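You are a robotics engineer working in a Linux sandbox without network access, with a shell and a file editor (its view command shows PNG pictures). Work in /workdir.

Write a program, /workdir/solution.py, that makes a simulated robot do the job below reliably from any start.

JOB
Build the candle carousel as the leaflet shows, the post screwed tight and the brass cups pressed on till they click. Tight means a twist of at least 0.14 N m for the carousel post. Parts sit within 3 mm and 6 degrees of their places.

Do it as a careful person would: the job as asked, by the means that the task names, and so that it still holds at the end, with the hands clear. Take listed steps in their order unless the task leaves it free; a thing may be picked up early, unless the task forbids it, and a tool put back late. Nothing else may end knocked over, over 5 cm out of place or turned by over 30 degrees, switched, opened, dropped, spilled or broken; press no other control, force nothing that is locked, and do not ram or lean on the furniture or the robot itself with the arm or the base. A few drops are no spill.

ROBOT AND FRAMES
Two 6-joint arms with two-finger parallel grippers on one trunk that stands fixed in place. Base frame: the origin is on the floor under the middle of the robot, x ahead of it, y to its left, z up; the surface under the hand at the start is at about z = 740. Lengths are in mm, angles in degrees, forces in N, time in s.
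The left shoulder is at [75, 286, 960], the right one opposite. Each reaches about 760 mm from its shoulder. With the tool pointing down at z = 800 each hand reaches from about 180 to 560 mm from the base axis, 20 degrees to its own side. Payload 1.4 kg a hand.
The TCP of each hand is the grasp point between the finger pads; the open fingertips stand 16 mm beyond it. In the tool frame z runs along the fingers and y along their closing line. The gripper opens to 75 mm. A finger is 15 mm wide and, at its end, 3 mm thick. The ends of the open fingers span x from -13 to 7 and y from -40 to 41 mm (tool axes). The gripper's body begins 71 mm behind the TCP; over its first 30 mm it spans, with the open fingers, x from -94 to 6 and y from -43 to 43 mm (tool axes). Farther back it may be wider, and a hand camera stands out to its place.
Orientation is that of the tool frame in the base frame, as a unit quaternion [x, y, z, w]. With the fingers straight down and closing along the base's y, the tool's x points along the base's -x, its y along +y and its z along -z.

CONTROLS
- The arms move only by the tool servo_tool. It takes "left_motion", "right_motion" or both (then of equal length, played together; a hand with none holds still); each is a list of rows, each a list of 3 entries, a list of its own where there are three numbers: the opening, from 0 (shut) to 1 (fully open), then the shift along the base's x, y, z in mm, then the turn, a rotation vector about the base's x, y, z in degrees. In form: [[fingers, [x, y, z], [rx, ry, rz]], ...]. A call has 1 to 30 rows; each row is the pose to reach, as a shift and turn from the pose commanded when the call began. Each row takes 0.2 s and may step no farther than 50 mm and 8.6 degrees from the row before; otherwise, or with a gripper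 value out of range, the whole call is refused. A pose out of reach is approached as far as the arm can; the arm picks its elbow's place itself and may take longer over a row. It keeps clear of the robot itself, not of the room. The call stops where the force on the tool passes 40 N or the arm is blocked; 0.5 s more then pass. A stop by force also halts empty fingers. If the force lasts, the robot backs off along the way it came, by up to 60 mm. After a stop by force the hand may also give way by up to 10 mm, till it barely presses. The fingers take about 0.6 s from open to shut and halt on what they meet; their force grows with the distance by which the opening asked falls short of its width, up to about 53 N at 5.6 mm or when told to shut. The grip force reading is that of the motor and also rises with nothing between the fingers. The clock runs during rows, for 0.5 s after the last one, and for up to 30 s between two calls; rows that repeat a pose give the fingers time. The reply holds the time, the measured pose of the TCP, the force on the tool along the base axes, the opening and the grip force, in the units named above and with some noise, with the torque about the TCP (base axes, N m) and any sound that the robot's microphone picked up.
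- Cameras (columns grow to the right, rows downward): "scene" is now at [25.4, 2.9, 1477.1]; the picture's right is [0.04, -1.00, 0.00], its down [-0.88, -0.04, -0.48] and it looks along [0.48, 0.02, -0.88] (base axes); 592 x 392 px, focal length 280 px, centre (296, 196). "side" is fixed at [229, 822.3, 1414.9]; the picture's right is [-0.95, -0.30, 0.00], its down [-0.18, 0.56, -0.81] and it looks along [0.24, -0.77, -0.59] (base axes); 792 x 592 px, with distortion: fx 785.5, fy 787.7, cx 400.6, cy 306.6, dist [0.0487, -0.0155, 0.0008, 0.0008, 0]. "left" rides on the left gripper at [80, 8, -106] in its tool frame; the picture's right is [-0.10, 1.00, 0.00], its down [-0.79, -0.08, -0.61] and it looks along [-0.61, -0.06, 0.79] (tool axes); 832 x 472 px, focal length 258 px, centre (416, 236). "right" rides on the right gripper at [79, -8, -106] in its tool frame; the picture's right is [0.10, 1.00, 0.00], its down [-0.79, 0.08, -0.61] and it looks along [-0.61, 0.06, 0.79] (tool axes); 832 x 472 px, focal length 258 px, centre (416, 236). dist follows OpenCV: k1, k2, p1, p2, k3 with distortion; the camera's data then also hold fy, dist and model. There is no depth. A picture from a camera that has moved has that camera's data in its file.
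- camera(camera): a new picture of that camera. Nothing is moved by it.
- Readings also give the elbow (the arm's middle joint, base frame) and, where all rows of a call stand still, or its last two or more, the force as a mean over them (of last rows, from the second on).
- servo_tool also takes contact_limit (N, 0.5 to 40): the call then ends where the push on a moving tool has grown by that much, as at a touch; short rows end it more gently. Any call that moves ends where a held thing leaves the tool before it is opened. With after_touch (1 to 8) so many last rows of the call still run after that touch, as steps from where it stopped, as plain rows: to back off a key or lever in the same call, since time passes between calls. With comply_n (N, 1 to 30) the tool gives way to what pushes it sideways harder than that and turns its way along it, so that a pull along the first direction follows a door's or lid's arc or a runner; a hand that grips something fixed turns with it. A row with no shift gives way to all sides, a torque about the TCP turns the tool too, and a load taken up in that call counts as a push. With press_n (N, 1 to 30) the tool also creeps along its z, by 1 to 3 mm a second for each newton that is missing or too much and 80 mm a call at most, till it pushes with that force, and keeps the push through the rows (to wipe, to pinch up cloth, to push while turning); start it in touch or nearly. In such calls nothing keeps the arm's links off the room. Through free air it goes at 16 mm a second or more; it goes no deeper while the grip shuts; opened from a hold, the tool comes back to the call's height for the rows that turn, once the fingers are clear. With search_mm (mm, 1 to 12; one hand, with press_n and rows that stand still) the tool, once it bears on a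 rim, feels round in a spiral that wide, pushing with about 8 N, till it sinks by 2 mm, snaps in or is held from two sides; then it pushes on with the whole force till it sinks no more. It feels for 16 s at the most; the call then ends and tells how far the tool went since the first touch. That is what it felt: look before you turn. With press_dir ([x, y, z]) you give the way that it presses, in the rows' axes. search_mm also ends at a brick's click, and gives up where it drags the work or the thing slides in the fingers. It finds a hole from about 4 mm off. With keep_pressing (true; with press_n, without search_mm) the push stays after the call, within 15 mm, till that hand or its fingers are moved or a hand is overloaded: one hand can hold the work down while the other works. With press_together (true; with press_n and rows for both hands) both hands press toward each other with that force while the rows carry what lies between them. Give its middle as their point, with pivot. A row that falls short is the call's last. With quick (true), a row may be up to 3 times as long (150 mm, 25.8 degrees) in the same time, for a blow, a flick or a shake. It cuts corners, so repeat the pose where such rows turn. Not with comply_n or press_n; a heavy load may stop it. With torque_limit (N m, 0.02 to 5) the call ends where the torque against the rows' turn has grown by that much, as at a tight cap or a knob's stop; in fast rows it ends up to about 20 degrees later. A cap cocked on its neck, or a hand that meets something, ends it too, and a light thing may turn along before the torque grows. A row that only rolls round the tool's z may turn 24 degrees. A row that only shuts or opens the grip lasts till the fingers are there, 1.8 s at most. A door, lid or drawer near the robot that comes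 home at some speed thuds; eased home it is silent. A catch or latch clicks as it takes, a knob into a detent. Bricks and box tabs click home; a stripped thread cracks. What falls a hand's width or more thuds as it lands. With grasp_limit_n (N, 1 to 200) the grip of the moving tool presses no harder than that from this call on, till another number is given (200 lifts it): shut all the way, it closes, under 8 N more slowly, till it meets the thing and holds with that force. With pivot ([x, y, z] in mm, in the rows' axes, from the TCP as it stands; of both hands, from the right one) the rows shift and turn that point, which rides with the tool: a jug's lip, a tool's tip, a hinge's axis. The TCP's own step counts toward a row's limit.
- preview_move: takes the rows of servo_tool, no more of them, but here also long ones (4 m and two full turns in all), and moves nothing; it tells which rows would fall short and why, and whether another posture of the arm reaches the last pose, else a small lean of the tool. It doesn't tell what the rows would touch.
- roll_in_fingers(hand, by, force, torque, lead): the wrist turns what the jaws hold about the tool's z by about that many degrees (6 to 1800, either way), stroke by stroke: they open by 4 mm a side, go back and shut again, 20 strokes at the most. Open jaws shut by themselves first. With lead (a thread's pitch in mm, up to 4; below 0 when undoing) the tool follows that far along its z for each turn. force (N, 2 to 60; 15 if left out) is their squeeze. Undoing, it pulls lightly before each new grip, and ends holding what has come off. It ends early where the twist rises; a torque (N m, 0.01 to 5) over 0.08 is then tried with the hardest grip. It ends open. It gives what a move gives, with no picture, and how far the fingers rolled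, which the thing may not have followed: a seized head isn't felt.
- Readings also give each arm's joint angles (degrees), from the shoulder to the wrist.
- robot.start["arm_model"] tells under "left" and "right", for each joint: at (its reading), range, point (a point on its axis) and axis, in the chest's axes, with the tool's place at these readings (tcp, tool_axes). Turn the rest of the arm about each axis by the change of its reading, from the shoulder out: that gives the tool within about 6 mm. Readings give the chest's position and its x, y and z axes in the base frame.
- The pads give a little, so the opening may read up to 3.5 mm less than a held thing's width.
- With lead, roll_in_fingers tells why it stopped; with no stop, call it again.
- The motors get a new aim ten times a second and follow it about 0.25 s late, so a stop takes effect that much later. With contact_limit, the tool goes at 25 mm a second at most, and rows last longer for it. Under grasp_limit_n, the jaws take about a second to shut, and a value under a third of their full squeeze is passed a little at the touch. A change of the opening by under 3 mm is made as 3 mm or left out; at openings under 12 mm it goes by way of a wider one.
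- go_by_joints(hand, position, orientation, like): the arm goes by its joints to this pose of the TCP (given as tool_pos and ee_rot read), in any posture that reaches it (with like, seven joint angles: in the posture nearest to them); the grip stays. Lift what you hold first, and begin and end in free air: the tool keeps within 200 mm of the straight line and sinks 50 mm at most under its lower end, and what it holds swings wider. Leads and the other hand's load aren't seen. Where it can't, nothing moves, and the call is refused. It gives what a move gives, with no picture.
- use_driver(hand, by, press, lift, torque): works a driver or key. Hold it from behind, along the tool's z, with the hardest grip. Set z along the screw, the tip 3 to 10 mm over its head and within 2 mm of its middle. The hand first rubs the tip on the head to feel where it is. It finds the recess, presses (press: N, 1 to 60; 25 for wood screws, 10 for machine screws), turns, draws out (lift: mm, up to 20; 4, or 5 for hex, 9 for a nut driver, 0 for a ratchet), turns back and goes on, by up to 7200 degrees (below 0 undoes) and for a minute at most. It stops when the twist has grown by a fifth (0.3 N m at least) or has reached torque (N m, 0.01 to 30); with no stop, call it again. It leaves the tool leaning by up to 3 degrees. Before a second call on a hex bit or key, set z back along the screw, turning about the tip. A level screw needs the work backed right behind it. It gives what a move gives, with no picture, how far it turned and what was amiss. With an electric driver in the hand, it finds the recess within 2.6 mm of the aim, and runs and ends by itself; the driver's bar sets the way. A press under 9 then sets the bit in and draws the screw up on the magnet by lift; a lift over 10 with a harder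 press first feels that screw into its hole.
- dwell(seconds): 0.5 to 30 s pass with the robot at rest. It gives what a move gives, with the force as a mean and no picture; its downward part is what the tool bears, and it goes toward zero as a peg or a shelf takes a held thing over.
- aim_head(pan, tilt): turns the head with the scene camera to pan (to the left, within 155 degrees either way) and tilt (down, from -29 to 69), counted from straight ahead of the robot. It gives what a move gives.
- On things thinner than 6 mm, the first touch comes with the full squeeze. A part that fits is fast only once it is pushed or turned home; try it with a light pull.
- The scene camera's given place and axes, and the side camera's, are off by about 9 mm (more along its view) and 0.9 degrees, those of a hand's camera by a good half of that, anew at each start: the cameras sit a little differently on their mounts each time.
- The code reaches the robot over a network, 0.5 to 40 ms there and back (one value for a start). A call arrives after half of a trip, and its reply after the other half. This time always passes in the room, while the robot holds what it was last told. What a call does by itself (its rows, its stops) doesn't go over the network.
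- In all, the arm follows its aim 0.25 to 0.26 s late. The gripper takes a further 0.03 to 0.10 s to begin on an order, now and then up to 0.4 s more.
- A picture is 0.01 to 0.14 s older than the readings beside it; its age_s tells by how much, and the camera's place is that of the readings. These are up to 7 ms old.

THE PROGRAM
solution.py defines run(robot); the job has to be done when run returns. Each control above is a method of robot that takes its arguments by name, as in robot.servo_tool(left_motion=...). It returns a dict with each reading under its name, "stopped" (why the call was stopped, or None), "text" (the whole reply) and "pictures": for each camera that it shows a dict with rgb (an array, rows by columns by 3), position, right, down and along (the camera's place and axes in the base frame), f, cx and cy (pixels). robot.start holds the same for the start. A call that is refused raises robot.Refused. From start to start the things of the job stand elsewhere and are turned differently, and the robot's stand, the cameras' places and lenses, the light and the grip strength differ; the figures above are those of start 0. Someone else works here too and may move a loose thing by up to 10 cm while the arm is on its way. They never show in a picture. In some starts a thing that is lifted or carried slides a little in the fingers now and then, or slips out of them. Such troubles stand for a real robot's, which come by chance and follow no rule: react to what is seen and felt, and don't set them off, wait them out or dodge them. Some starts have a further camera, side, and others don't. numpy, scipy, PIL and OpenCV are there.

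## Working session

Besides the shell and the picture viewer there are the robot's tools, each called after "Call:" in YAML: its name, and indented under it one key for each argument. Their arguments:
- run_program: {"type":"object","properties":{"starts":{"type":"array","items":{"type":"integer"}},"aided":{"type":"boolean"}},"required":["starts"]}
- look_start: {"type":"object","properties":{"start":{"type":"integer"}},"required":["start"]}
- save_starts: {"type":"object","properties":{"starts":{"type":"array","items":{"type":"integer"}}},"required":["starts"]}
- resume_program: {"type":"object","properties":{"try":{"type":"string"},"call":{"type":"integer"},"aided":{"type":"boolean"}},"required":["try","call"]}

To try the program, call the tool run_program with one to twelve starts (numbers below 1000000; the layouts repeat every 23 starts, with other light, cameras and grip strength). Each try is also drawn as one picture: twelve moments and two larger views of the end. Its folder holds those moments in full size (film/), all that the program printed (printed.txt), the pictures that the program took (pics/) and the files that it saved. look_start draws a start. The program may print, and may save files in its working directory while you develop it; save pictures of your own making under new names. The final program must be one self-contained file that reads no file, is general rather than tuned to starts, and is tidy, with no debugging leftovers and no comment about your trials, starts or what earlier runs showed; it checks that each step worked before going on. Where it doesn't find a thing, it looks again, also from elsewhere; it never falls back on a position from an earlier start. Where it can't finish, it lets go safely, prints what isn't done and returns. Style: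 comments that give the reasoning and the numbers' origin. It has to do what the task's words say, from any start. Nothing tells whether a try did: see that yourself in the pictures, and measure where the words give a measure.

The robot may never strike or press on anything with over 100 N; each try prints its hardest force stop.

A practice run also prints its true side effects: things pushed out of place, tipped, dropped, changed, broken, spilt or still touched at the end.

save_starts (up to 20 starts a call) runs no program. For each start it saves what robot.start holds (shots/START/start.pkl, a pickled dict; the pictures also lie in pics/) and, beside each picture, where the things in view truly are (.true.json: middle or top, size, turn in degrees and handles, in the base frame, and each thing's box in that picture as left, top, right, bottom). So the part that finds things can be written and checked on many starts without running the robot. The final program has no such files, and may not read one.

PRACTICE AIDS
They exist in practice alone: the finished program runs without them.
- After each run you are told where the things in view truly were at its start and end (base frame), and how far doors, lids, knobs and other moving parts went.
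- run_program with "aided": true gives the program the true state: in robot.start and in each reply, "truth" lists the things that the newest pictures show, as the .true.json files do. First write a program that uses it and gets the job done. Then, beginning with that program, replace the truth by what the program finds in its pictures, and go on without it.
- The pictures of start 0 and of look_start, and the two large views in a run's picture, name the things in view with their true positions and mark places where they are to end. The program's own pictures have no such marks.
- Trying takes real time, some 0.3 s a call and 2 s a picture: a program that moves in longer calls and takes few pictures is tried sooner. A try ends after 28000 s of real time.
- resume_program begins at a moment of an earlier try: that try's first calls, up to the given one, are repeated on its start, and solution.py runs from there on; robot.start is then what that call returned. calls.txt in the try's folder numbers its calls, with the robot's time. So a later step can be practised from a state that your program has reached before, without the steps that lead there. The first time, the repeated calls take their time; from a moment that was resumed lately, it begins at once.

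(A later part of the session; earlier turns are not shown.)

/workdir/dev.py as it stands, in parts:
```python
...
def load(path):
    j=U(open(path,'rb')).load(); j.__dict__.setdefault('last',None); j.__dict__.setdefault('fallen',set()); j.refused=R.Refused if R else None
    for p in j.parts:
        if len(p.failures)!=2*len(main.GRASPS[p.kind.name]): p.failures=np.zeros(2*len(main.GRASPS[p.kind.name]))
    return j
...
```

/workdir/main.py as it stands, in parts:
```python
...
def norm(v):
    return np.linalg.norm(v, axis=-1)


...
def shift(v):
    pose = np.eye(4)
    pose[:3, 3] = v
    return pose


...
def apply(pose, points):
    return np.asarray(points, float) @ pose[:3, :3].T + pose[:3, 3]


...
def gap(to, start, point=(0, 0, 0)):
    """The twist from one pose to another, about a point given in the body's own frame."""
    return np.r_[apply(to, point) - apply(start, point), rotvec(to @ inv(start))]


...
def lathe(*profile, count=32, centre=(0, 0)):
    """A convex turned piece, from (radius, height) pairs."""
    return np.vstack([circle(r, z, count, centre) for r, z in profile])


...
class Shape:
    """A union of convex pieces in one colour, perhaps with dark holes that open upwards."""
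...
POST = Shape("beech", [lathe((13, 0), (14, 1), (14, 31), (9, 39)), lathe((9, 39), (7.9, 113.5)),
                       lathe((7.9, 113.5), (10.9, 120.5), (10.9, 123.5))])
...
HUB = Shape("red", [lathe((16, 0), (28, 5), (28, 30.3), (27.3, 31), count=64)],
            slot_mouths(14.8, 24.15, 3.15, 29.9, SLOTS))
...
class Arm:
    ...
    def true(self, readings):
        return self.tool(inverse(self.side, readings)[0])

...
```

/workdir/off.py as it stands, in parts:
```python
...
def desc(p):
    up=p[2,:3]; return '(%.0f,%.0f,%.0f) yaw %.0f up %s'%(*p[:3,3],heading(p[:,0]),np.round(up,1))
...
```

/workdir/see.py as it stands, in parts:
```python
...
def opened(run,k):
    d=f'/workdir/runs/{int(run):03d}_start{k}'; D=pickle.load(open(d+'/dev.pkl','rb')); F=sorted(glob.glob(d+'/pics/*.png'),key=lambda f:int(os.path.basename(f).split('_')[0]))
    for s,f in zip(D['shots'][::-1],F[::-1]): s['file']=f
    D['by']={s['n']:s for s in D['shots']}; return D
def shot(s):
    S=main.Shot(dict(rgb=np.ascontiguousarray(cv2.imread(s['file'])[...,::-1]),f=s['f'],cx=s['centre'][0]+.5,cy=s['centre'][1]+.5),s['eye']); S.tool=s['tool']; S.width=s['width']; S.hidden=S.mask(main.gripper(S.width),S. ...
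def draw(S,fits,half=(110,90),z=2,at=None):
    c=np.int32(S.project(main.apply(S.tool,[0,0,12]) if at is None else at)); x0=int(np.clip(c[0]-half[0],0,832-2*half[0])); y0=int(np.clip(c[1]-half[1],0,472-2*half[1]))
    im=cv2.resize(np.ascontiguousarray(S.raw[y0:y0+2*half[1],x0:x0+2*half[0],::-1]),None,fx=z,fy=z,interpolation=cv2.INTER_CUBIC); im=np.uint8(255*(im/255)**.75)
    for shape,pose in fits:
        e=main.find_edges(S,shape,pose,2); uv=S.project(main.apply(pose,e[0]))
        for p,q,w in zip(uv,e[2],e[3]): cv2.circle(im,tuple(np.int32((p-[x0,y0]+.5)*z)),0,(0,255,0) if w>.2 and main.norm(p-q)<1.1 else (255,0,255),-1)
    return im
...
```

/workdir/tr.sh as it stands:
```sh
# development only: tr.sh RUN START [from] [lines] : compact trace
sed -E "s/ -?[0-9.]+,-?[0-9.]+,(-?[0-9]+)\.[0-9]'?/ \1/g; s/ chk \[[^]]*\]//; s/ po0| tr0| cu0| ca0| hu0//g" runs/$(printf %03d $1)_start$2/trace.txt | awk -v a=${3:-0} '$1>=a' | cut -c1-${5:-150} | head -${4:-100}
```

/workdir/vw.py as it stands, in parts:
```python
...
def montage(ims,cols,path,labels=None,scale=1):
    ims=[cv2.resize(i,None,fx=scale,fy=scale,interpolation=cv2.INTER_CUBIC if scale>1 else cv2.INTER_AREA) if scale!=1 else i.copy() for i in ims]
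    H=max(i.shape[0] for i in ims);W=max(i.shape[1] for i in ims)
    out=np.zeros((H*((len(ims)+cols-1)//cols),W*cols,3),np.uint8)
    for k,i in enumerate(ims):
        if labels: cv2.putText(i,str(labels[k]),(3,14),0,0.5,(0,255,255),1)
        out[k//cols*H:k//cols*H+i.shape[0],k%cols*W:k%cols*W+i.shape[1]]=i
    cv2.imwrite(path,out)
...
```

```bash
cd /workdir && export OMP_NUM_THREADS=1 OPENBLAS_NUM_THREADS=1; grep -h "hub . [0-9]* =" runs/033*/trace.txt | cut -c1-420; python - <<'E'
from off import *
import see,vw
D=see.opened(33,8); ims=[]
for s in D['shots']:
    if 490<s['n']<524 and s['tag']!='take':
        l={f['shape']:f for f in s['fits']}; print(s['n'],*['%s %s %.2f'%(n,f['pose'][:3,3],f['share']) for n,f in l.items()])
        if len(ims)<3 and 'BASE' in l:
            S=see.shot(s); P=l['BASE']['pose']@shift(20*Z); sp=Shape('dark',[lathe((2.5,123.5),(2.5,138),(.5,143))])
            ims.append(see.draw(S,[(POST,P),(sp,P),(HUB,l['HUB']['pose'])],(90,100),3.2,at=apply(P,[0,0,130])))
vw.montage(ims,3,'v/a.png',['']*3)
E
```

```text
769 hub r 5 =2.3 0s w55.0 2.9,-1.6,37.5' -1.0,-0.1,14.8' [ -0.4,0.0,10.1 0.8,0.2,10.3 -0.5,0.4,7.8 -1.1,0.0,7.9' -0.4,1.1,7.4 1.0,1.5,5.3 1.2,1.0,2.0 1.2,1.1,2.8' ] chk [-0.4 -0.5 -0. ] 0.32 TROUBLE the post is not where it was
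585 hub l 5 =2.2 0s w55.3 5.1,-3.4,42.3' -0.9,3.8,14.5' [ -0.2,-0.9,13.5 -0.7,-0.2,13.9 -0.1,-1.0,15.3 0.3,-1.5,16.2' -0.7,-0.5,15.4 0.1,0.2,15.3 -1.6,-0.6,14.9 -0.9,0.2,14.3' -0.2,-0.5,15.2 0.2,1.2,14.2 -1.4,-0.5,13.9 -1.3,-0.2,14.0' ] 0.5,-1.1,15.3 -0.7,-0.8,30.0' -0.6,0.6,20.0' [ 0.2,-0.4,10.2 0.7,0.1,8.4 0.5,-1.9,7.1 1.3,-0.2,6.8' 2.0,-0.6,4.0 1.7,-1.0,1.0 1.2,-1.2,1.2' ] chk [-1.3 -0.4 -0.1] 0.91
916 hub r 4 =2.1 0s w70.3 TROUBLE a hub is not where it was
949 hub r 4 =2.1 0s w72.0 TROUBLE a hub is not where it was
1002 hub r 5 =2.1 0s w55.2 -1.2,-0.0,29.9' -7.6,-5.7,9.1' [ -0.3,0.2,9.3 0.7,-0.6,9.1 -0.6,0.5,8.1 -0.2,-0.3,8.2' 0.4,0.8,6.6 1.1,2.1,3.4 1.6,2.0,0.8 1.5,1.7,0.7' ] chk [-1.8  0.5  0.3] 0.98
483 hub r 5 =2.1 0s w55.1 0.0,4.3,37.4' -5.5,0.5,14.1' [ -0.1,-0.4,13.9 0.2,0.1,14.8 0.0,-1.1,14.9 1.0,-0.7,14.8' -0.2,-0.3,15.0 1.7,-0.1,16.3 -0.3,0.1,15.0 0.6,-1.0,14.3' 0.4,-0.6,14.5 -0.1,0.1,14.5 0.3,-3.2,13.7 -0.1,-2.9,13.4' ] 0.6,-3.6,13.8 1.0,-3.7,29.1' -0.1,-2.5,21.8' [ 0.1,0.1,7.7 1.3,0.9,1.9 1.4,0.8,1.4' ] chk [-4.4  0.5 -1. ] 0.99
496 HUB [ 450.5 -116.2  927.2] 0.92 BASE [ 453.2 -119.5  739.8] 0.88 POST [ 451.3 -120.2  764.4] 0.87
498 HUB [ 447.8 -119.3  904.5] 0.92 BASE [ 453.5 -119.8  740. ] 0.86 POST [ 451.2 -120.6  765. ] 0.93
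502 HUB [ 453.8 -120.5  904.9] 0.90 BASE [ 453.6 -119.5  739.7] 0.85 POST [ 451.5 -120.3  764.6] 0.96
506 HUB [ 453.  -120.7  904.8] 0.91 BASE [ 453.1 -119.5  740. ] 0.88 POST [ 451.1 -120.3  765. ] 0.94
510 HUB [ 452.7 -122.8  903.7] 0.93 BASE [ 453.1 -119.6  739.8] 0.87 POST [ 450.9 -120.5  764.7] 0.92
514 HUB [ 453.9 -123.4  920. ] 0.91 BASE [ 453.2 -119.4  740.3] 0.85 POST [ 451.1 -120.2  765.4] 0.80
516 HUB [ 452.1 -121.   912.1] 0.91 BASE [ 452.5 -118.3  739.8] 0.87 POST [ 450.4 -119.1  764.7] 0.88
519 HUB [ 453.7 -117.5  891.7] 0.94 BASE [ 452.4 -118.2  739.8] 0.88 POST [ 450.2 -119.   764.9] 0.93
523 BASE [ 452.9 -118.5  740.1] 0.87 POST [ 451.3 -119.2  763.9] 0.39 HUB [ 453.5 -118.1  885. ] 0.99
```

View /workdir/v/a.png

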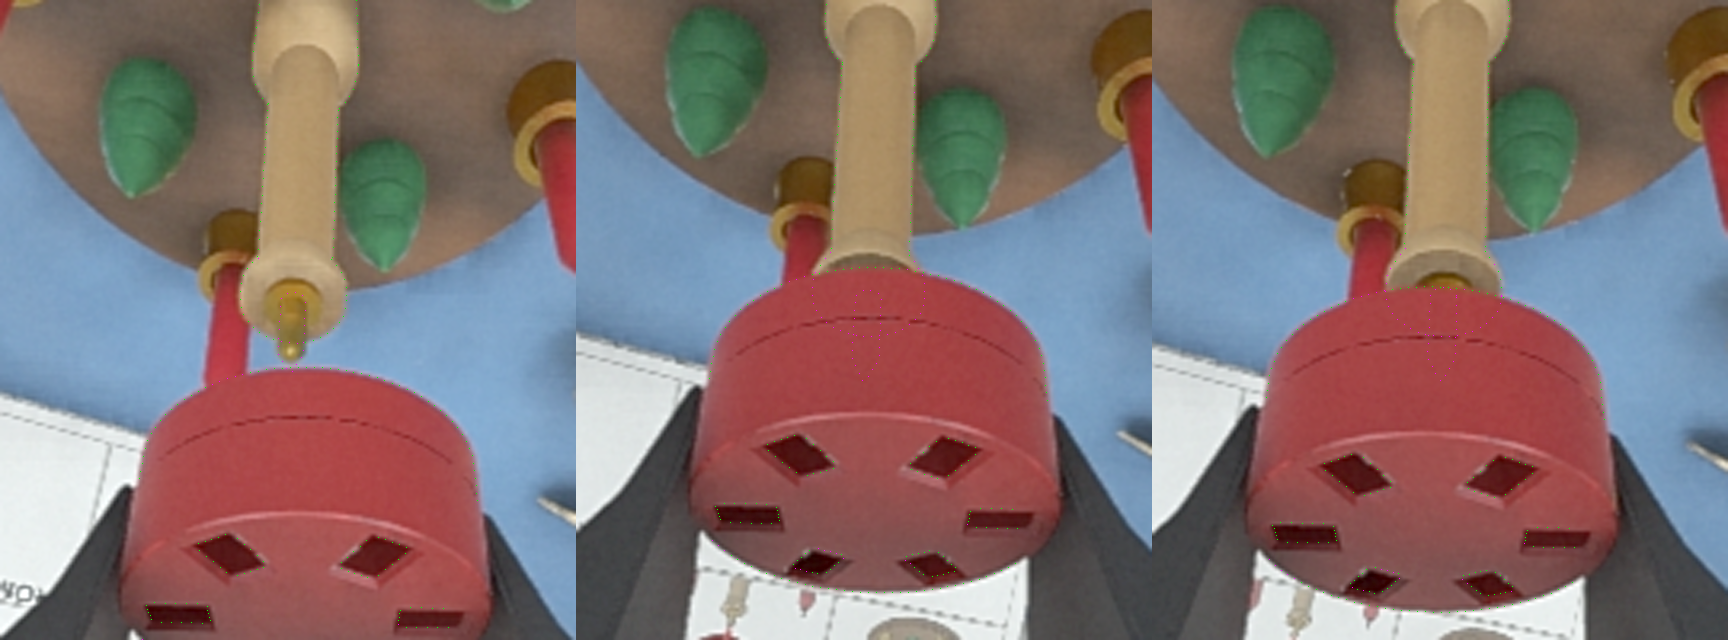

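```bash
cd /workdir && export OMP_NUM_THREADS=1 OPENBLAS_NUM_THREADS=1; python see.py 33 1 | awk '$1>826 && $1<1065' | grep take | cut -c1-200; python lg.py 2>&1 | head -5; cat lg.py | head -20
```

```text
828 l take VANE 1.00/129 [ 0.8  0.3  0.9 -1.4  1.2 -1.6]
831 l take VANE 0.98/165 [ 0.1  0.6  0.4 -0.5 -0.5 -0.2]
870 l take VANE 0.98/139 [-2.2  1.6  1.1 -3.1  0.8 -2.3]
873 l take VANE 0.99/146 [ 1.1  0.6  0.1 -0.6  1.  -0.1]
914 l take VANE 0.99/140 [-0.7 -0.6 -1.3 -0.8  0.5 -1.1]
917 l take VANE 0.96/137 [ 1.2  2.1  0.4 -0.   0.1  0.2]
958 l take VANE 0.97/148 [ 0.5  0.5  1.6 -1.5  0.3 -0.7]
961 l take VANE 0.94/170 [ 0.7  0.  -0.9  0.4  0.5  0.3]
1000 l take VANE 0.96/131 [ 1.9  4.2 -3.8  3.3  3.5  0.9]
1003 l take VANE 0.55/192 [ 6.2 -0.3 -1.9  2.  -5.9  2. ]
1046 l take VANE 0.91/141 [-0.2  4.9 -2.   1.4 -0.6  0.6]
1049 l take VANE 0.82/196 [ 3.9 -2.5 -3.5  0.2 -0.9  0.3]
Traceback (most recent call last):
  File "/workdir/lg.py", line 3, in <module>
    D=see.opened(*sys.argv[1:3]); a,b=map(int,sys.argv[3:5])
TypeError: opened() missing 2 required positional arguments: 'run' and 'k'
"development only: python lg.py RUN START from to"
import sys,see,numpy as np,main
D=see.opened(*sys.argv[1:3]); a,b=map(int,sys.argv[3:5])
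for n,name,k,r in D['log']:
    if a<=n<=b and name!='camera':
        h=k.get('hand') or ('left' if 'left_motion' in k else 'right'); rows=k.get(h+'_motion'); extra=[l for l in r['text'].split('\n') if not l.startswith(('left_','right_','left j','right j','clock','chest','head'))]
        print(n,h[0],name[:5] if not rows else '%dx o%.0f %s'%(len(rows),rows[-1][0]*75,np.array(rows[-1][1])),{x:v for x,v in k.items() if 'motion' not in x and x not in('press_dir','hand')} or '','t%.1f'%r['clock'],np.array(r[h+'_tool_pos']),'F',np.array(r[h+'_contact_force']),'Mz',r[h+'_moment'][2],'w',r[h+'_gripper_width'],' | '.join(extra)[:int(sys.argv[5]) if len(sys.argv)>5 else 200])
```

```bash
cd /workdir && export OMP_NUM_THREADS=1 OPENBLAS_NUM_THREADS=1; python lg.py 33 1 827 837 80; python lg.py 33 1 871 879 80;  python lg.py 33 1 1001 1012 80; python see.py 33 1 828 831 873 917 1000 1003 h=100 z=2.2 c=3
```

```text
827 l 14x o31 [ 162.    26.8 -157.8]  t1467.9 [550.6 102.9 833.1] F [-0.7 -0.6  0.8] Mz 0.04 w 31.2 
829 l 3x o31 [  9.9  -0.1 -13.3]  t1469.8 [559.5 101.8 818.8] F [-1.8  0.   1.1] Mz 0.03 w 31.2 
830 l 5x o31 [ 18.6  -3.9 -41.6] {'contact_limit': 20} t1472.5 [577.3  98.2 776.6] F [ 1.1 -0.1  0.7] Mz 0.02 w 31.2 
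832 l 2x o31 [1.6 1.9 0.4]  t1474.2 [579.8  99.3 777.2] F [-1.4  0.8  0. ] Mz 0.04 w 31.2 
833 l 5x o31 [  5.8   0.1 -12.6] {'contact_limit': 20} t1476.0 [585.4 100.6 766.5] F [-2.   0.7  0.6] Mz 0.01 w 31.2 
834 l 2x o31 [ 0.2 -1.  -1.5]  t1477.2 [586.  100.3 766. ] F [-6.5  1.4  3.1] Mz 0.02 w 31.4 
835 l 2x o0 [0. 0. 0.] {'grasp_limit_n': 15} t1480.2 [593.3  96.  774.4] F [-0.9  0.2  0.6] Mz -0.05 w 0.0 
836 l 2x o0 [ 5.9 -4.6 10.8]  t1481.5 [592.3  95.7 772.7] F [-1.3  0.7  0.2] Mz 0.0 w 0.0 
837 l 2x o12 [0. 0. 0.] {'grasp_limit_n': 200} t1482.8 [592.3  95.6 772.8] F [-1.2  0.4  0.1] Mz 0.03 w 12.0 
871 l 3x o31 [  7.3   3.5 -14.2]  t1579.3 [563.9  99.1 816.2] F [ 3.9 -1.1  0.2] Mz 0.06 w 30.9 
872 l 5x o31 [ 19.9  -0.8 -41.2] {'contact_limit': 20} t1582.0 [581.1  97.5 775.9] F [-1.4 -0.1  0.7] Mz 0.0 w 30.9 
874 l 2x o31 [ 3.   1.3 -0.1]  t1583.6 [585.9  97.6 775.6] F [-3.3  0.5  0.2] Mz 0.0 w 30.9 
875 l 2x o31 [-0.7  1.3 -0.1]  t1584.9 [585.8  98.7 775.2] F [0.  0.2 0.1] Mz 0.01 w 30.9 
876 l 5x o31 [  5.1   0.3 -12.4] {'contact_limit': 20} t1586.7 [588.3 100.  764.2] F [-2.1  0.8  1.8] Mz 0.01 w 30.9 
877 l 2x o31 [ 2.1 -0.7 -1.1]  t1587.9 [589.5  99.9 764.3] F [-1.5  0.7  1.5] Mz 0.0 w 30.9 
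878 l 2x o31 [ 1.1 -0.6 -1.2]  t1589.1 [590.1  99.5 764. ] F [-4.8  2.   2.5] Mz 0.04 w 30.9 
879 l 2x o0 [0. 0. 0.] {'grasp_limit_n': 15} t1591.7 [595.9  96.5 764.8] F [ 1.4 -0.7  1.3] Mz 0.01 w 11.3 
1001 l 7x o20 [  0.9  10.3 -99.5]  t1916.2 [601.5  81.3 767.7] F [-1.2 -0.1  6.9] Mz 0.05 w 19.5 
1002 l 3x o20 [ 7.8 -3.7 26.5] {'contact_limit': 20} t1918.2 [602.7  80.4 769.4] F [-3.2  0.9  1.5] Mz 0.0 w 19.7 
1004 l 2x o20 [ 5.1 -0.5  4.8]  t1919.9 [606.8  79.9 771.4] F [0.9 0.1 0.4] Mz -0.01 w 19.7 
1005 l 2x o20 [ 5.1 -0.1  3.2]  t1920.9 [606.8  79.9 771.4] F [ 0.5 -0.6  1.3] Mz 0.01 w 19.7 left hand out of reach, approached as far as the arm can: row 1 (row 1: the arm 
1006 l 2x o20 [ 5.1 -0.1  3.2]  t1922.2 [607.1  79.7 771.3] F [ 0.7 -0.7 -0.4] Mz 0.03 w 19.7 left hand out of reach, approached as far as the arm can: row 2 (row 2: the arm 
1007 l 5x o20 [11.8  0.5 -9.4] {'contact_limit': 20} t1923.4 [607.9  81.2 770.9] F [ 0.5 -1.   0.4] Mz 0.0 w 19.7 left hand out of reach, approached as far as the arm can: row 2 (row 2: the arm 
1008 l 2x o20 [ 5.  -0.9 -5.1]  t1924.6 [608.4  81.2 770.5] F [0.4 0.1 0.4] Mz 0.01 w 19.7 left hand out of reach, approached as far as the arm can: row 2 (row 2: the arm 
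1009 l 2x o20 [ 5.  -0.9 -5.1]  t1925.8 [609.   81.4 770. ] F [-1.   0.6  1.6] Mz 0.0 w 19.6 left hand out of reach, approached as far as the arm can: row 2 (row 2: the arm 
1010 l 2x o20 [ 5.  -1.1 -5.1]  t1927.0 [609.4  81.3 770.1] F [-0.2 -0.4  2. ] Mz 0.01 w 19.6 left hand out of reach, approached as far as the arm can: row 2 (row 2: the arm 
1011 l 2x o0 [0. 0. 0.] {'grasp_limit_n': 30} t1928.8 [612.3  80.9 770.6] F [-0.4  0.   1.3] Mz 0.01 w 0.0 
1012 l 6x o0 [-36.2  13.8 -48.6]  t1931.0 [605.   83.9 756.8] F [-1.6  0.3  8.3] Mz 0.02 w 0.0 
```

View /workdir/v/a.png

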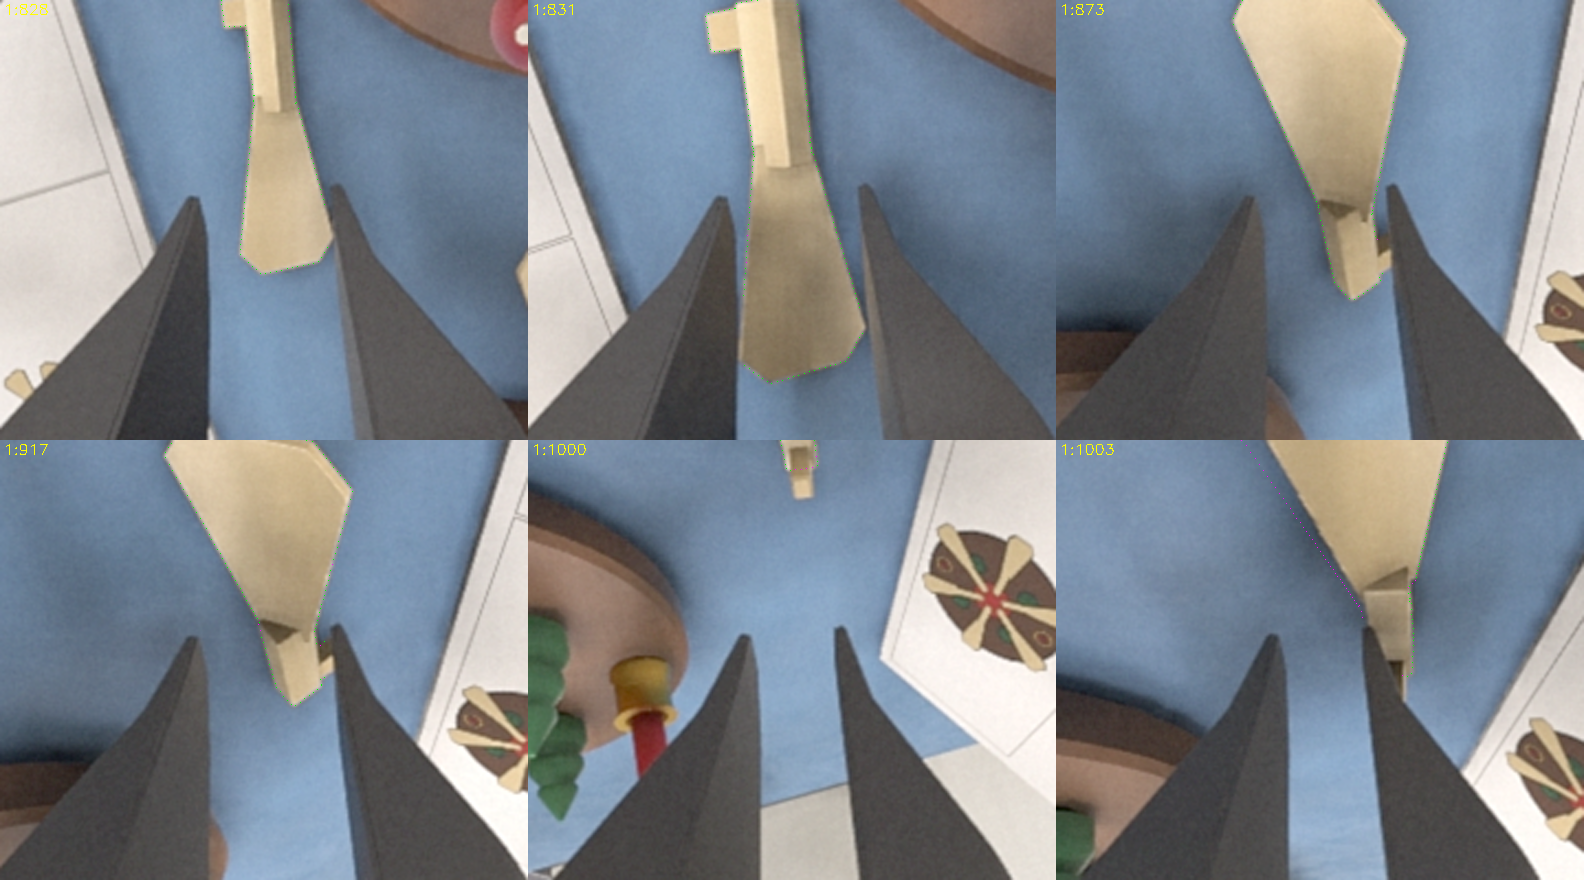

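```bash
cd /workdir && export OMP_NUM_THREADS=1 OPENBLAS_NUM_THREADS=1; ls shots | tr '\n' ' '; python - <<'E'
import json,glob,numpy as np
for k in range(23):
    T={}
    for f in glob.glob(f'/workdir/shots/{k}/pics/*.true.json'):
        d=json.load(open(f))
        for t in (d if isinstance(d,list) else d.get('things',d)): T[t['name']+str(t['centre'])]=t
    if k==1: print([t for t in T.values() if 'vane' in t['name']][:3], sorted({t['name'] for t in T.values()}))
    out=[]
    for t in T.values():
        c=np.array(t['centre'][:2]); s=np.array([60,300*np.sign(c[1]+.1)]); r=np.linalg.norm(c-s); b=np.degrees(np.arctan2(*(c-s)[::-1]))
        if any(w in t['name'] for w in ('vane','hub','post','tree','cup','candle')) and 'rack' not in t['name'] and 'holder' not in t['name'] and r>505: out.append('%s r%.0f a%.0f t%s z%.0f'%(t['name'].split()[-2][:4] if t['name'][-1].isdigit() else t['name'][-6:],r,(t['yaw']-b+180)%360-180,t.get('tilt'),t['centre'][2]))
    print(k,[t['centre'][:2] for t in T.values() if t['name']=='carousel base'][0],' | '.join(out))
E
```

```text
0 1 10 11 12 13 14 15 16 17 18 19 2 20 21 22 3 4 5 6 7 8 9 0 [450.0, -5.0] candle r505 a-119 t0 z785 | r tree r579 a-94 t0 z768 | r vane r556 a86 t80 z750 | r vane r600 a-105 t80 z750 | r vane r523 a56 t80 z750
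[{'name': 'rotor vane', 'centre': [592.0, 93.0, 750.0], 'size': [100.0, 34.0, 30.0], 'yaw': 82.0, 'tilt': 80, 'foot_top_z': [726.0, 775.0], 'box': [410, 270, 458, 289]}, {'name': 'rotor vane', 'centre': [274.0, 194.0, 750.0], 'size': [100.0, 34.0, 30.0], 'yaw': 113.0, 'tilt': 80, 'foot_top_z': [726.0, 775.0], 'box': [449, 76, 527, 137]}, {'name': 'rotor vane', 'centre': [588.0, 351.0, 750.0], 'size': [100.0, 34.0, 30.0], 'yaw': -95.0, 'tilt': 80, 'foot_top_z': [726.0, 775.0], 'box': [536, 255, 585, 270]}] ['carousel base', 'red taper candle', 'rotor hub', 'rotor vane', 'wax fir tree']
1 [450.0, -5.0] r vane r571 a103 t80 z750 | r vane r530 a-101 t80 z750
2 [454.0, -101.0] r vane r612 a-168 t80 z750 | r vane r635 a-2 t80 z750 | r vane r593 a-17 t80 z750
3 [384.0, -41.0] r vane r527 a103 t80 z750
4 [477.0, 55.0] candle r526 a-113 t0 z785 | r tree r600 a-108 t0 z768 | candle r509 a-109 t0 z785 | r vane r529 a89 t80 z750 | r vane r528 a-12 t80 z750
5 [463.0, 3.0] r vane r587 a-171 t80 z750 | r vane r529 a72 t80 z750
6 [472.0, -97.0] r tree r569 a154 t0 z768 | r vane r568 a71 t80 z750 | r vane r633 a-70 t80 z750
7 [459.0, 27.0] r tree r620 a-153 t0 z768 | r vane r586 a-14 t80 z750 | r vane r559 a-4 t80 z750
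8 [452.0, -99.0] r tree r558 a31 t0 z768 | r vane r602 a-96 t80 z750 | r vane r519 a-70 t3 z764
9 [435.0, -3.0] r tree r515 a-93 t0 z768 | r vane r604 a116 t80 z750 | r vane r582 a-92 t80 z750
10 [450.0, 95.0] candle r558 a-114 t0 z785 | candle r541 a-110 t0 z785 | candle r527 a-105 t0 z785 | r tree r589 a-85 t0 z768 | candle r517 a-100 t0 z785 | r vane r573 a-86 t80 z750 | r vane r614 a139 t80 z750
11 [500.0, -55.0] r tree r665 a47 t0 z768 | r vane r617 a49 t80 z750 | r vane r603 a25 t80 z750
12 [451.0, 151.0] candle r526 a-120 t0 z785 | or hub r552 a-19 t0 z755 | r vane r595 a84 t80 z750
13 [450.0, -105.0] r tree r601 a-43 t0 z768 | candle r509 a-79 t0 z785 | candle r520 a-74 t0 z785 | r vane r516 a101 t3 z764 | r vane r559 a174 t80 z750 | r vane r578 a75 t80 z750
14 [443.0, 47.0] candle r525 a-109 t0 z785 | candle r513 a-104 t0 z785 | r tree r607 a142 t0 z768 | r vane r570 a-70 t80 z750 | r vane r509 a-144 t80 z750
15 [402.0, -39.0] r tree r575 a-46 t0 z768 | r vane r532 a157 t80 z750
16 [450.0, -105.0] r vane r586 a77 t80 z750 | r vane r560 a98 t3 z764 | r vane r607 a-74 t80 z750
17 [500.0, 45.0] candle r520 a-100 t0 z785 | r tree r669 a-179 t0 z768 | candle r513 a-95 t0 z785 | candle r511 a-90 t0 z785 | r tree r682 a-142 t0 z768 | candle r512 a-85 t0 z785 | r vane r630 a-87 t80 z750 | r vane r581 a-175 t80 z750
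18 [450.0, -5.0] r tree r522 a-121 t0 z768 | r tree r536 a-126 t0 z768 | r vane r614 a-74 t80 z750 | r vane r601 a-60 t80 z750
19 [280.0, 38.0] r tree r518 a-18 t0 z768 | r vane r513 a-4 t80 z750 | r vane r633 a21 t80 z750
20 [402.0, -45.0] r tree r508 a167 t0 z768
21 [500.0, 45.0] r tree r672 a176 t0 z768 | r tree r524 a-4 t0 z768 | r vane r609 a11 t80 z750 | r vane r580 a-7 t80 z750
22 [410.0, -27.0] r tree r593 a136 t0 z768 | r vane r632 a-36 t80 z750
```

```bash
cd /workdir && export OMP_NUM_THREADS=1 OPENBLAS_NUM_THREADS=1; sh tr.sh 33 1 0 36 110 | grep -v stock; echo; sh tr.sh 33 7 0 95 110 | awk '!/stock/ || $3!=l {print} {l=$3}' | awk '{k=$2$3$4$5$6} k!=p{print} {p=k}'
```

```text
50 post r 7 >4.7 2s w18.9
66 post r 5 =2.1 0s w18.3 40 17 [ 6 4 -0 -0 ] 0.97
88 screw [ 16.1  -1.4 -16.8]
172 tree r 4 =2.6 2s w29.3 TROUBLE no clear way for the left arm
217 tree r 4 =2.6 2s w28.0 42 14 [ 8 8 7 7 7 8 8 8 6 6 6 6 ] 7 22 17 [ 3 2 2 ] 0.90
258 tree r 3 =2.7 2s w27.7 41 15 [ 7 7 7 7 7 6 6 6 5 4 2 2 ] 0.94
288 tree l 3 =2.7 1s w28.0 39 17 [ 2 2 ] 0.93
309 tree r 4 >5.7 2s w27.9
326 tree l 3 =3.6 0s w27.6 38 15 [ 7 4 2 1 ] 0.86
351 cup l 4 =2.1 3s w23.5 39 14 [ 6 5 5 5 5 4 2 2 ] P5 22 0.86
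381 cup r 4 =2.2 2s w23.7 43 15 [ 4 4 4 4 2 2 ] P3 15 0.89
411 cup r 4 =2.2 1s w23.7 40 16 [ 2 2 ] P4 19 0.93
437 cup r 6 =4.6 2s w23.7 42 12 [ 5 5 4 4 4 4 4 4 4 5 3 2 ] P5 22 0.82
472 candle r 5 =2.1 2s w13.0 48 24 [ 10 9 3 3 -2 -2 ] 0.93
496 candle r 5 =2.1 1s w13.0 46 22 [ 10 8 4 7 4 -0 0 ] 0.92
521 candle r 6 =4.4 1s w12.7 48 17 [ 14 14 11 11 12 12 10 10 12 11 9 11 ] 13 26 18 [ 13 13 10 11 12 12 11 11 1
618 candle r 6 =4.5 0s w13.0 46 22 [ 11 11 10 12 12 12 13 12 11 11 11 12 ] 12 22 21 [ 12 12 12 12 12 11 11 12 
719 hub r 18 >10.2 4s w55.2
735 hub r 8 >5.1 3s w70.1 TROUBLE a hub is not where it was
769 hub r 5 =2.3 0s w55.0 37 14 [ 10 10 7 7 7 5 2 2 ] 0.32 TROUBLE the post is not where it was
826 vane l 109 >13.4 11s w0.0 TROUBLE the fingers closed to 0.0 mm on a vane
867 vane l 117 >14.0 13s w11.3 TROUBLE the fingers closed to 11.3 mm on a vane
911 vane l 118 >13.4 13s w0.0 TROUBLE the fingers closed to 0.0 mm on a vane
955 vane l 110 >12.1 18s w1.7 TROUBLE the fingers closed to 1.7 mm on a vane
997 vane l 10 >9.0 13s w0.0 TROUBLE the fingers closed to 0.0 mm on a vane
1043 vane l 9 >8.8 9s w9.2
1062 vane r 5 =6.4 16s w19.7 TROUBLE a vane is not where it was

50 stock [458.   29.9] po1 tr4 cu4 ca4 hu1 va6 []
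50 post r 5 =2.1 2s w18.0 37 17 [ 7 2 -3 0 ] 0.93
71 screw [ 3.   2.6 -0.3]
141 tree l 3 =2.7 3s w28.1 42 11 [ 10 12 9 9 12 9 12 12 12 9 12 12 ] 9 25 13 [ 8 9 6 6 7 5 4 5 5 2 2 ] 0.94
189 tree r 3 =3.1 1s w28.1 43 12 [ 8 8 5 5 7 8 4 4 7 8 8 8 ] 8 21 18 [ 6 3 1 1 ] 0.94
228 tree r 3 =3.3 1s w27.8 43 17 [ 4 4 0 0 ] 0.93
249 tree r 7 >5.1 2s w28.1
269 tree l 4 =2.6 0s w27.8 44 11 [ 10 10 9 8 9 9 8 8 11 9 9 9 ] 8 26 14 [ 7 6 3 3 1 2 ] 0.86
310 cup r 4 =2.2 3s w23.5 42 16 [ 5 4 2 2 ] P3 15 0.86
335 cup r 4 =2.2 2s w23.3 40 15 [ 5 3 1 2 ] P4 18 0.84
359 cup r 6 =4.6 2s w23.3 40 8 [ 4 1 1 ] P6 0 0.89
385 cup r 6 =4.7 2s w23.5 31 3 [ 4 4 3 3 3 3 2 2 ] P5 2 0.88
416 candle r 4 =2.1 3s w27.6 TROUBLE a candle is not where it was
449 stock [ 462.5 -118. ] ca4 hu1 va6 []
449 candle r 4 =2.1 2s w13.0 38 11 [ 12 12 10 10 9 9 9 9 9 10 10 10 ] 9 30 10 [ 13 12 13 12 13 11 10 10 11 10 
516 candle r 5 =2.1 1s w13.0 38 10 [ 13 12 12 12 12 12 11 10 10 10 10 10 ] 11 27 10 [ 14 14 11 10 11 12 10 10 
667 stock [ 462.2 -117.9] ca3 hu1 va6 []
667 candle r 5 >4.2 2s
675 candle r 5 =2.1 1s w12.7 30 12 [ 13 10 11 10 9 9 8 8 8 8 8 8 ] 8 27 10 [ 13 12 13 12 13 12 10 10 11 10 11 
773 candle r 4 =2.1 1s w27.8 TROUBLE a candle is not where it was
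806 stock [ 385.2 -200.2] ca2 hu1 va6 []
806 candle r 4 =2.1 1s w13.0 37 13 [ 13 13 13 13 14 13 13 13 13 13 12 13 ] 13 26 13 [ 12 13 13 13 12 9 5 5 1 2
855 candle r 4 =2.1 0s w12.7 40 10 [ 10 9 9 10 10 10 10 10 10 10 10 10 ] 10 29 12 [ 10 10 10 10 10 10 10 10 10
916 hub r 4 =2.1 0s w70.3 TROUBLE a hub is not where it was
949 stock [ 386.  -200.3] hu1 va6 []
949 hub r 4 =2.1 0s w72.0 TROUBLE a hub is not where it was
983 stock [342.1  -4.2] hu1 va6 []
983 hub l 7 >5.7 2s w55.2
1002 hub r 5 =2.1 0s w55.2 29 9 [ 9 9 8 8 6 3 0 0 ] 0.98
1029 vane l 14 >7.5 30s w11.3
1047 vane r 15 >4.9 25s w11.3
1066 vane r 3 =2.2 23s w9.1 39 16 [ 15 16 16 15 15 15 16 15 16 15 15 15 15 15 15 15 15 14 ] 15 28 10 [ 11 12 1
1141 vane l 17 >6.8 19s w11.0
1158 vane l 3 =2.4 6s w9.1 46 19 [ 12 12 12 12 14 14 13 13 13 13 13 13 14 14 15 14 15 14 ] 16 34 27 [ 7 7 1 2 
1204 vane l 21 >8.2 20s w11.3
1220 vane r 16 >5.5 21s w11.3
1240 vane r 3 =2.6 7s w9.1 36 13 [ 12 13 9 8 1 0 ] 0.99
1265 vane l 15 >8.8 16s w11.3
1283 vane r 15 >5.7 13s w11.3
1305 vane r 3 =2.9 4s w9.1 46 18 [ 11 13 17 15 15 15 15 15 16 16 17 16 16 14 15 14 13 15 ] 16 31 20 [ 8 9 6 6 
1455 vane l 15 >8.9 13s w11.3
1473 vane r 15 >6.2 12s w11.3
1490 vane r 2 =3.4 3s w9.1 43 15 [ 12 13 13 13 13 13 15 14 14 14 14 14 14 14 14 14 16 15 ] 18 35 21 [ 11 9 7 8
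1539 TROUBLE no hand can bring a vane to its seat
1570 stock [341.   -4.7] va1 []
1570 TROUBLE no hand can bring a vane to its seat
1632 stock [341.1  -4.5] va1 []
1632 TROUBLE no hand can bring a vane to its seat
1663 stock [342.2  -4.5] va1 []
1663 TROUBLE no hand can bring a vane to its seat
1694 stock [341.9  -4.4] va1 []
1694 turn 70 True got 73
1703 TROUBLE no hand can bring a vane to its seat
1734 stock [340.9  -5. ] va1 []
1734 TROUBLE no loose tree is in sight
1796 stock [339.9  -5.4] va1 []
1796 TROUBLE no loose tree is in sight
1827 stock [342.2  -4.5] va1 []
1827 TROUBLE no loose tree is in sight
1889 stock [341.1  -4.7] va1 []
1889 TROUBLE no loose tree is in sight
```

```bash
cd /workdir && export OMP_NUM_THREADS=1 OPENBLAS_NUM_THREADS=1; python - <<'E'
from off import *
import see,vw
D=see.opened(33,7); last=None
for s in D['shots']:
    l={f['shape']:f for f in s['fits']}
    if 'BASE' in l and s['n']<1030:
        p=l['BASE']['pose']
        if last is None or norm(gap(p,last)[:2])>4 or abs(gap(p,last)[5])>3: print(s['n'],desc(p),'%.2f'%l['BASE']['share']); last=p
E
python lg.py 33 7 376 385 150 | cut -c1-260; python lg.py 33 7 404 420 150 | cut -c1-200; cat runs/033_start7/printed.txt | head -12
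```

```text
61 (455,29,741) yaw -3 up [-0.  0.  1.] 0.94
154 (458,33,741) yaw -4 up [ 0. -0.  1.] 0.85
239 (458,29,741) yaw -4 up [ 0. -0.  1.] 0.85
463 (461,-117,740) yaw -40 up [0. 0. 1.] 0.84
821 (385,-200,739) yaw 23 up [ 0. -0.  1.] 0.90
1015 (340,-6,740) yaw 54 up [ 0. -0.  1.] 0.66
376 r 2x o0 [0. 0. 0.] {'grasp_limit_n': 200} t672.5 [532.9  20.  786.4] F [ 1.9  0.3 -0.1] Mz 0.0 w 23.0 
377 r 7x o0 [-35.9 -27.6 -63.6]  t674.7 [531.5  18.5 782.1] F [-4.7 -1.3 10.3] Mz -0.05 w 23.0 
378 r 3x o0 [-13.4 -10.5 -18. ]  t676.1 [530.8  18.4 781. ] F [ 0.2 -0.4 13.5] Mz -0.03 w 22.8 
379 r 3x o0 [-13.7 -10.7 -16.8]  t677.5 [529.6  18.3 779.5] F [-1.8 -0.6 17.2] Mz -0.02 w 22.8 
380 r 3x o0 [-14.9 -11.2 -15.6]  t678.9 [529.6  16.7 777.9] F [-3.1 -0.6 21.7] Mz -0.09 w 22.8 
381 r 3x o0 [-14.4 -11.7 -14.5]  t680.8 [532.3  20.3 784.2] F [-4.  -1.9  0.8] Mz 0.04 w 22.8 heard: snap | stops so far: 1 | stopped in row 3 (right hand): the arm was blocked; the commanded pose is now the measured one
382 r 1x o0 [2.6 1.1 4.1]  t681.8 [533.2  19.2 784.7] F [-1.   0.   1.5] Mz 0.03 w 22.8 stops so far: 1
383 r 2x o34 [0. 0. 0.] {'grasp_limit_n': 200} t683.2 [532.9  19.1 784. ] F [-2.4 -0.8  1.1] Mz 0.01 w 33.8 stops so far: 1
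384 r 6x o34 [-1.3 -2.6 35.6]  t685.2 [528.6  14.3 810.7] F [-0.2  0.5 -0.5] Mz 0.03 w 33.8 stops so far: 1
404 r 3x o0 [ 1.3 -3.2 -0.7]  t719.5 [452.4 113.7 792.7] F [-0.4  0.2  1.2] Mz 0.02 w 23.5 stops so far: 1
405 r 3x o0 [1.1 2.  0.2]  t720.9 [453.1 114.3 792.7] F [-1.2 -1.3 -0.8] Mz 0.04 w 23.5 stops so far: 1
406 r 3x o0 [-2.8 -1.6 -0.3]  t722.3 [453.7 113.7 791.2] F [0.4 2.  0. ] Mz -0.06 w 23.5 stops so far: 1
408 r 2x o0 [0. 0. 0.] {'grasp_limit_n': 200} t724.3 [453.4 113.5 791.2] F [ 0.1  1.  -0.7] Mz 0.0 w 23.5 stops so far: 1
409 r 7x o0 [-36.5 -34.4 -63.2]  t726.8 [450.9 113.8 784.1] F [-1.9 -3.2  9.9] Mz 0.07 w 23.5 stops so far: 1
410 r 3x o0 [-13.9 -12.1 -18.5]  t728.2 [449.8 113.3 782.9] F [ 0.5  0.8 14. ] Mz 0.03 w 23.5 stops so far: 1
411 r 3x o0 [-15.1 -14.  -17.2]  t729.6 [449.  113.  781.2] F [ 1.   1.2 19.5] Mz 0.02 w 23.5 stops so far: 1
412 r 3x o0 [-14.7 -13.4 -15.7]  t731.5 [454.4 113.8 786.4] F [ 0.6 -0.2  2.1] Mz -0.06 w 23.5 heard: snap | stops so far: 2 | stopped in row 3 (right hand): the arm was blocked; the commanded pose is
413 r 2x o0 [ 4.3  4.9 10.9]  t732.8 [454.  114.5 787.5] F [ 2.9  1.3 -2.7] Mz 0.01 w 23.5 stops so far: 2
414 r 2x o34 [0. 0. 0.] {'grasp_limit_n': 200} t734.0 [453.9 114.4 787.1] F [-0.6  0.5  0. ] Mz -0.02 w 34.3 stops so far: 2
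415 r 5x o34 [-4.3 -4.9 29.7]  t735.8 [447.7 110.8 813.8] F [ 4.1  4.6 -0.8] Mz 0.02 w 34.3 stops so far: 2
417 r 16x o28 [  13.7 -246.9   52. ]  t743.4 [ 453.7 -100.8  905. ] F [-3.   6.9 12.9] Mz -0.03 w 27.6 stops so far: 2
419 r 4x o28 [-14.5  32.1  26.1]  t745.4 [451.4 -98.  905.1] F [-5.1 -1.3  2.3] Mz -0.04 w 28.3 stops so far: 2
420 r 4x o28 [-0.2 -0.3 29.8]  t747.0 [ 446.9 -102.1  927.3] F [-2.9 -0.5 -0.8] Mz 0.01 w 28.3 stops so far: 2
Trouble: a candle is not where it was
Trouble: a candle does not go into its seat
Trouble: a candle is not where it was
Trouble: a hub is not where it was
Trouble: a hub is not where it was
Trouble: no hand can bring a vane to its seat
Trouble: no hand can bring a vane to its seat
Trouble: the base is not in sight
Trouble: no hand can bring a vane to its seat
Trouble: no hand can bring a vane to its seat
Trouble: no hand can bring a vane to its seat
a tree has left its seat
```

```bash
cd /workdir && export OMP_NUM_THREADS=1 OPENBLAS_NUM_THREADS=1; grep -h "candle . [0-9]* =" runs/033*/trace.txt | awk 'length>330' | sed -E "s/ -?[0-9.]+,-?[0-9.]+,-?[0-9.]+ / /g; s/ -?[0-9.]+,-?[0-9.]+,-?[0-9.]+ / /g" | cut -c1-520; python see.py 33 7 463 465 469 531 535 870 h=70 z=3 c=3
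```

```text
521 candle r 6 =4.4 1s w12.7 1.1,0.7,48.1' -1.0,-1.2,17.5' [ -1.4,-1.2,11.6' -0.5,-0.7,10.9' 0.6,0.9,11.5' ] 0.7,0.1,26.0' -1.1,-0.4,18.9' [ -0.7,0.5,11.7' 1.1,0.6,11.5' -0.1,0.1,12.4' ] 2.0,1.9,25.6' -0.7,-0.0,17.8' [ -1.0,-0.6,13.2' 1.9,2.6,15.8' 0.2,0.4,12.3' ] 1.2,0.7,28.6' 1.0,0.5,19.2' [ -0.1,0.2,11.5' -1.4,-1.2,10.5' -1.6,-1.7,10.2' ] -2.7,-2.8,25.6' 2.4,1.9,25.0' [ 3.5,4.8,5.8' 3.2,4.9,2.1' ] chk [-0.  -0.  -0.2] 0.92
618 candle r 6 =4.5 0s w13.0 1.7,-0.2,46.6' 2.8,0.8,22.2' [ 0.7,0.2,12.1' 0.5,0.0,12.5' -0.2,0.1,12.5' ] -3.8,-1.4,22.8' -1.0,-1.1,21.6' [ 1.4,1.0,12.1' 1.0,0.8,12.3' 1.0,0.9,12.4' ] 3.6,3.0,25.7' -0.9,0.6,15.4' [ -2.5,-0.4,14.2' -0.1,-0.0,17.8' 0.3,0.9,19.3' ] 2.5,2.5,28.9' -0.0,0.6,18.1' [ -0.5,-0.2,12.2' -0.6,-1.1,12.1' -1.0,-1.5,12.1' ] -1.0,-1.7,27.4' 1.7,-0.1,23.3' [ 1.8,1.7,12.0' 3.4,4.5,10.0' 3.4,5.2,3.2' 3.4,5.3,0.0' ] chk [-0.5 -0.2 -0.2] 0.90
404 candle r 4 =2.1 0s w12.9 -2.4,-2.2,53.0' 0.2,-0.6,21.9' [ -0.1,0.1,14.5' 1.7,1.5,12.9' 1.7,1.2,4.6' ] 0.5,1.0,27.2' -3.6,-3.4,21.4' [ -1.4,-1.5,8.3' -1.6,-1.8,5.9' -1.6,-1.8,5.5' ] -1.7,-1.3,27.5' -1.4,-0.5,18.2' [ 4.9,3.3,20.5' -2.9,-1.7,18.1' 0.2,0.8,19.7' ] 2.4,1.2,29.9' 0.2,-1.4,21.4' [ -0.7,-0.9,6.7' -0.8,-0.8,6.7' -0.7,-0.8,6.6' ] -3.0,-2.0,26.1' -0.2,-0.4,21.0' [ 0.1,-0.1,19.8' 0.1,0.0,20.0' -0.1,0.1,19.7' ] -0.4,-0.3,27.5' -1.7,0.1,18.6' [ -0.5,-1.0,11.8' -0.7,-1.0,7.3' -0.6,-1.0,6.5' ] -2.7,-2.5,28.8' 
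449 candle r 4 =2.1 2s w13.0 -5.6,-7.1,38.5' -8.5,-6.4,11.0' [ 0.8,1.7,10.1' 1.3,1.5,9.7' -0.8,1.2,10.6' ] 0.9,1.5,30.9' -8.5,-2.2,10.6' [ -0.3,-1.2,12.0' 0.0,-0.9,10.7' 1.2,-0.4,10.2' ] 0.6,-0.0,31.5' -7.8,-2.8,11.1' [ 2.5,-0.7,10.5' 4.0,0.2,8.2' 3.1,0.8,2.6' ] chk [-0.6 -0.3  0.3] 0.88
516 candle r 5 =2.1 1s w13.0 -5.9,-3.4,38.8' -7.1,-3.7,10.7' [ 0.5,-0.4,12.1' 0.8,-0.0,10.4' 0.8,-0.0,10.5' ] -2.6,-1.6,27.9' -7.5,-3.9,10.7' [ -2.5,-2.6,10.6' 1.5,-0.1,10.4' -0.1,-0.7,10.5' ] -0.8,-1.1,25.2' -6.6,-4.0,10.8' [ 3.8,1.5,12.9' -0.1,-0.1,10.0' 1.5,1.1,10.1' ] 2.2,1.3,29.6' -7.1,-5.1,10.7' [ -1.1,-1.7,12.5' -3.8,-1.2,10.1' -0.3,1.0,10.3' ] -3.5,-0.9,26.2' -6.7,-2.8,10.7' [ 3.3,1.1,13.1' 1.4,-0.0,10.4' 2.6,0.6,9.7' ] 1.7,-0.8,28.4' -5.9,-5.5,10.7' [ -2.9,-2.0,13.4' -4.1,-1.5,10.6' -3.4,-1.4,10.0' ] -4.0,
675 candle r 5 =2.1 1s w12.7 -6.6,-4.8,30.6' -7.5,-5.5,12.1' [ 1.7,-0.1,10.9' 2.3,1.7,8.9' 2.9,1.9,8.1' ] 1.9,1.3,27.5' -6.3,-2.8,10.8' [ -0.3,-0.2,12.6' -0.2,-0.1,10.7' 0.7,0.1,10.6' ] 1.0,0.0,25.9' -6.0,-3.6,10.7' [ 2.0,0.4,14.2' -1.8,-1.2,10.6' 2.2,1.5,9.1' ] -0.3,-0.1,25.9' -6.0,-2.9,10.8' [ -2.8,-1.3,12.6' -3.4,-1.9,10.7' 0.0,-0.0,10.5' ] -2.4,-1.6,27.7' -4.9,-4.2,13.3' [ 3.1,1.8,8.5' 2.9,2.1,-0.3' ] chk [-0.6 -0.2  0.1] 0.97
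806 candle r 4 =2.1 1s w13.0 -4.2,-4.2,37.5' -6.5,-3.0,13.8' [ -5.9,-2.6,13.7' -5.2,-2.3,13.3' -4.9,-2.1,13.2' ] -7.6,-2.1,26.3' -7.7,-2.1,13.4' [ -3.2,-2.1,13.0' 1.1,-0.5,5.9' 0.9,-0.3,2.0' ] chk [-0.5 -0.3  0.3] 0.89
855 candle r 4 =2.1 0s w12.7 -6.2,-3.3,40.8' -6.2,-3.4,10.3' [ -2.2,-2.1,10.3' -1.4,-0.8,10.5' -1.7,-0.7,10.4' ] -4.6,-1.6,29.9' -6.0,-1.7,12.5' [ -0.4,-0.8,10.5' -0.8,-0.9,10.2' -0.3,-0.7,10.4' ] -3.7,-2.3,29.2' -7.1,-4.0,11.9' [ 2.6,1.2,4.9' 2.7,1.1,0.7' ] chk [-1.  -0.2  0.1] 0.89Traceback (most recent call last):
  File "/workdir/see.py", line 26, in <module>
    s=opened(A[0],k)['by'][int(a)]; last={f['shape']:f for f in s['fits']}; h=int(o.get('h',90))
      ~~~~~~~~~~~~~~~~~~~~^^^^^^^^
KeyError: 531
```

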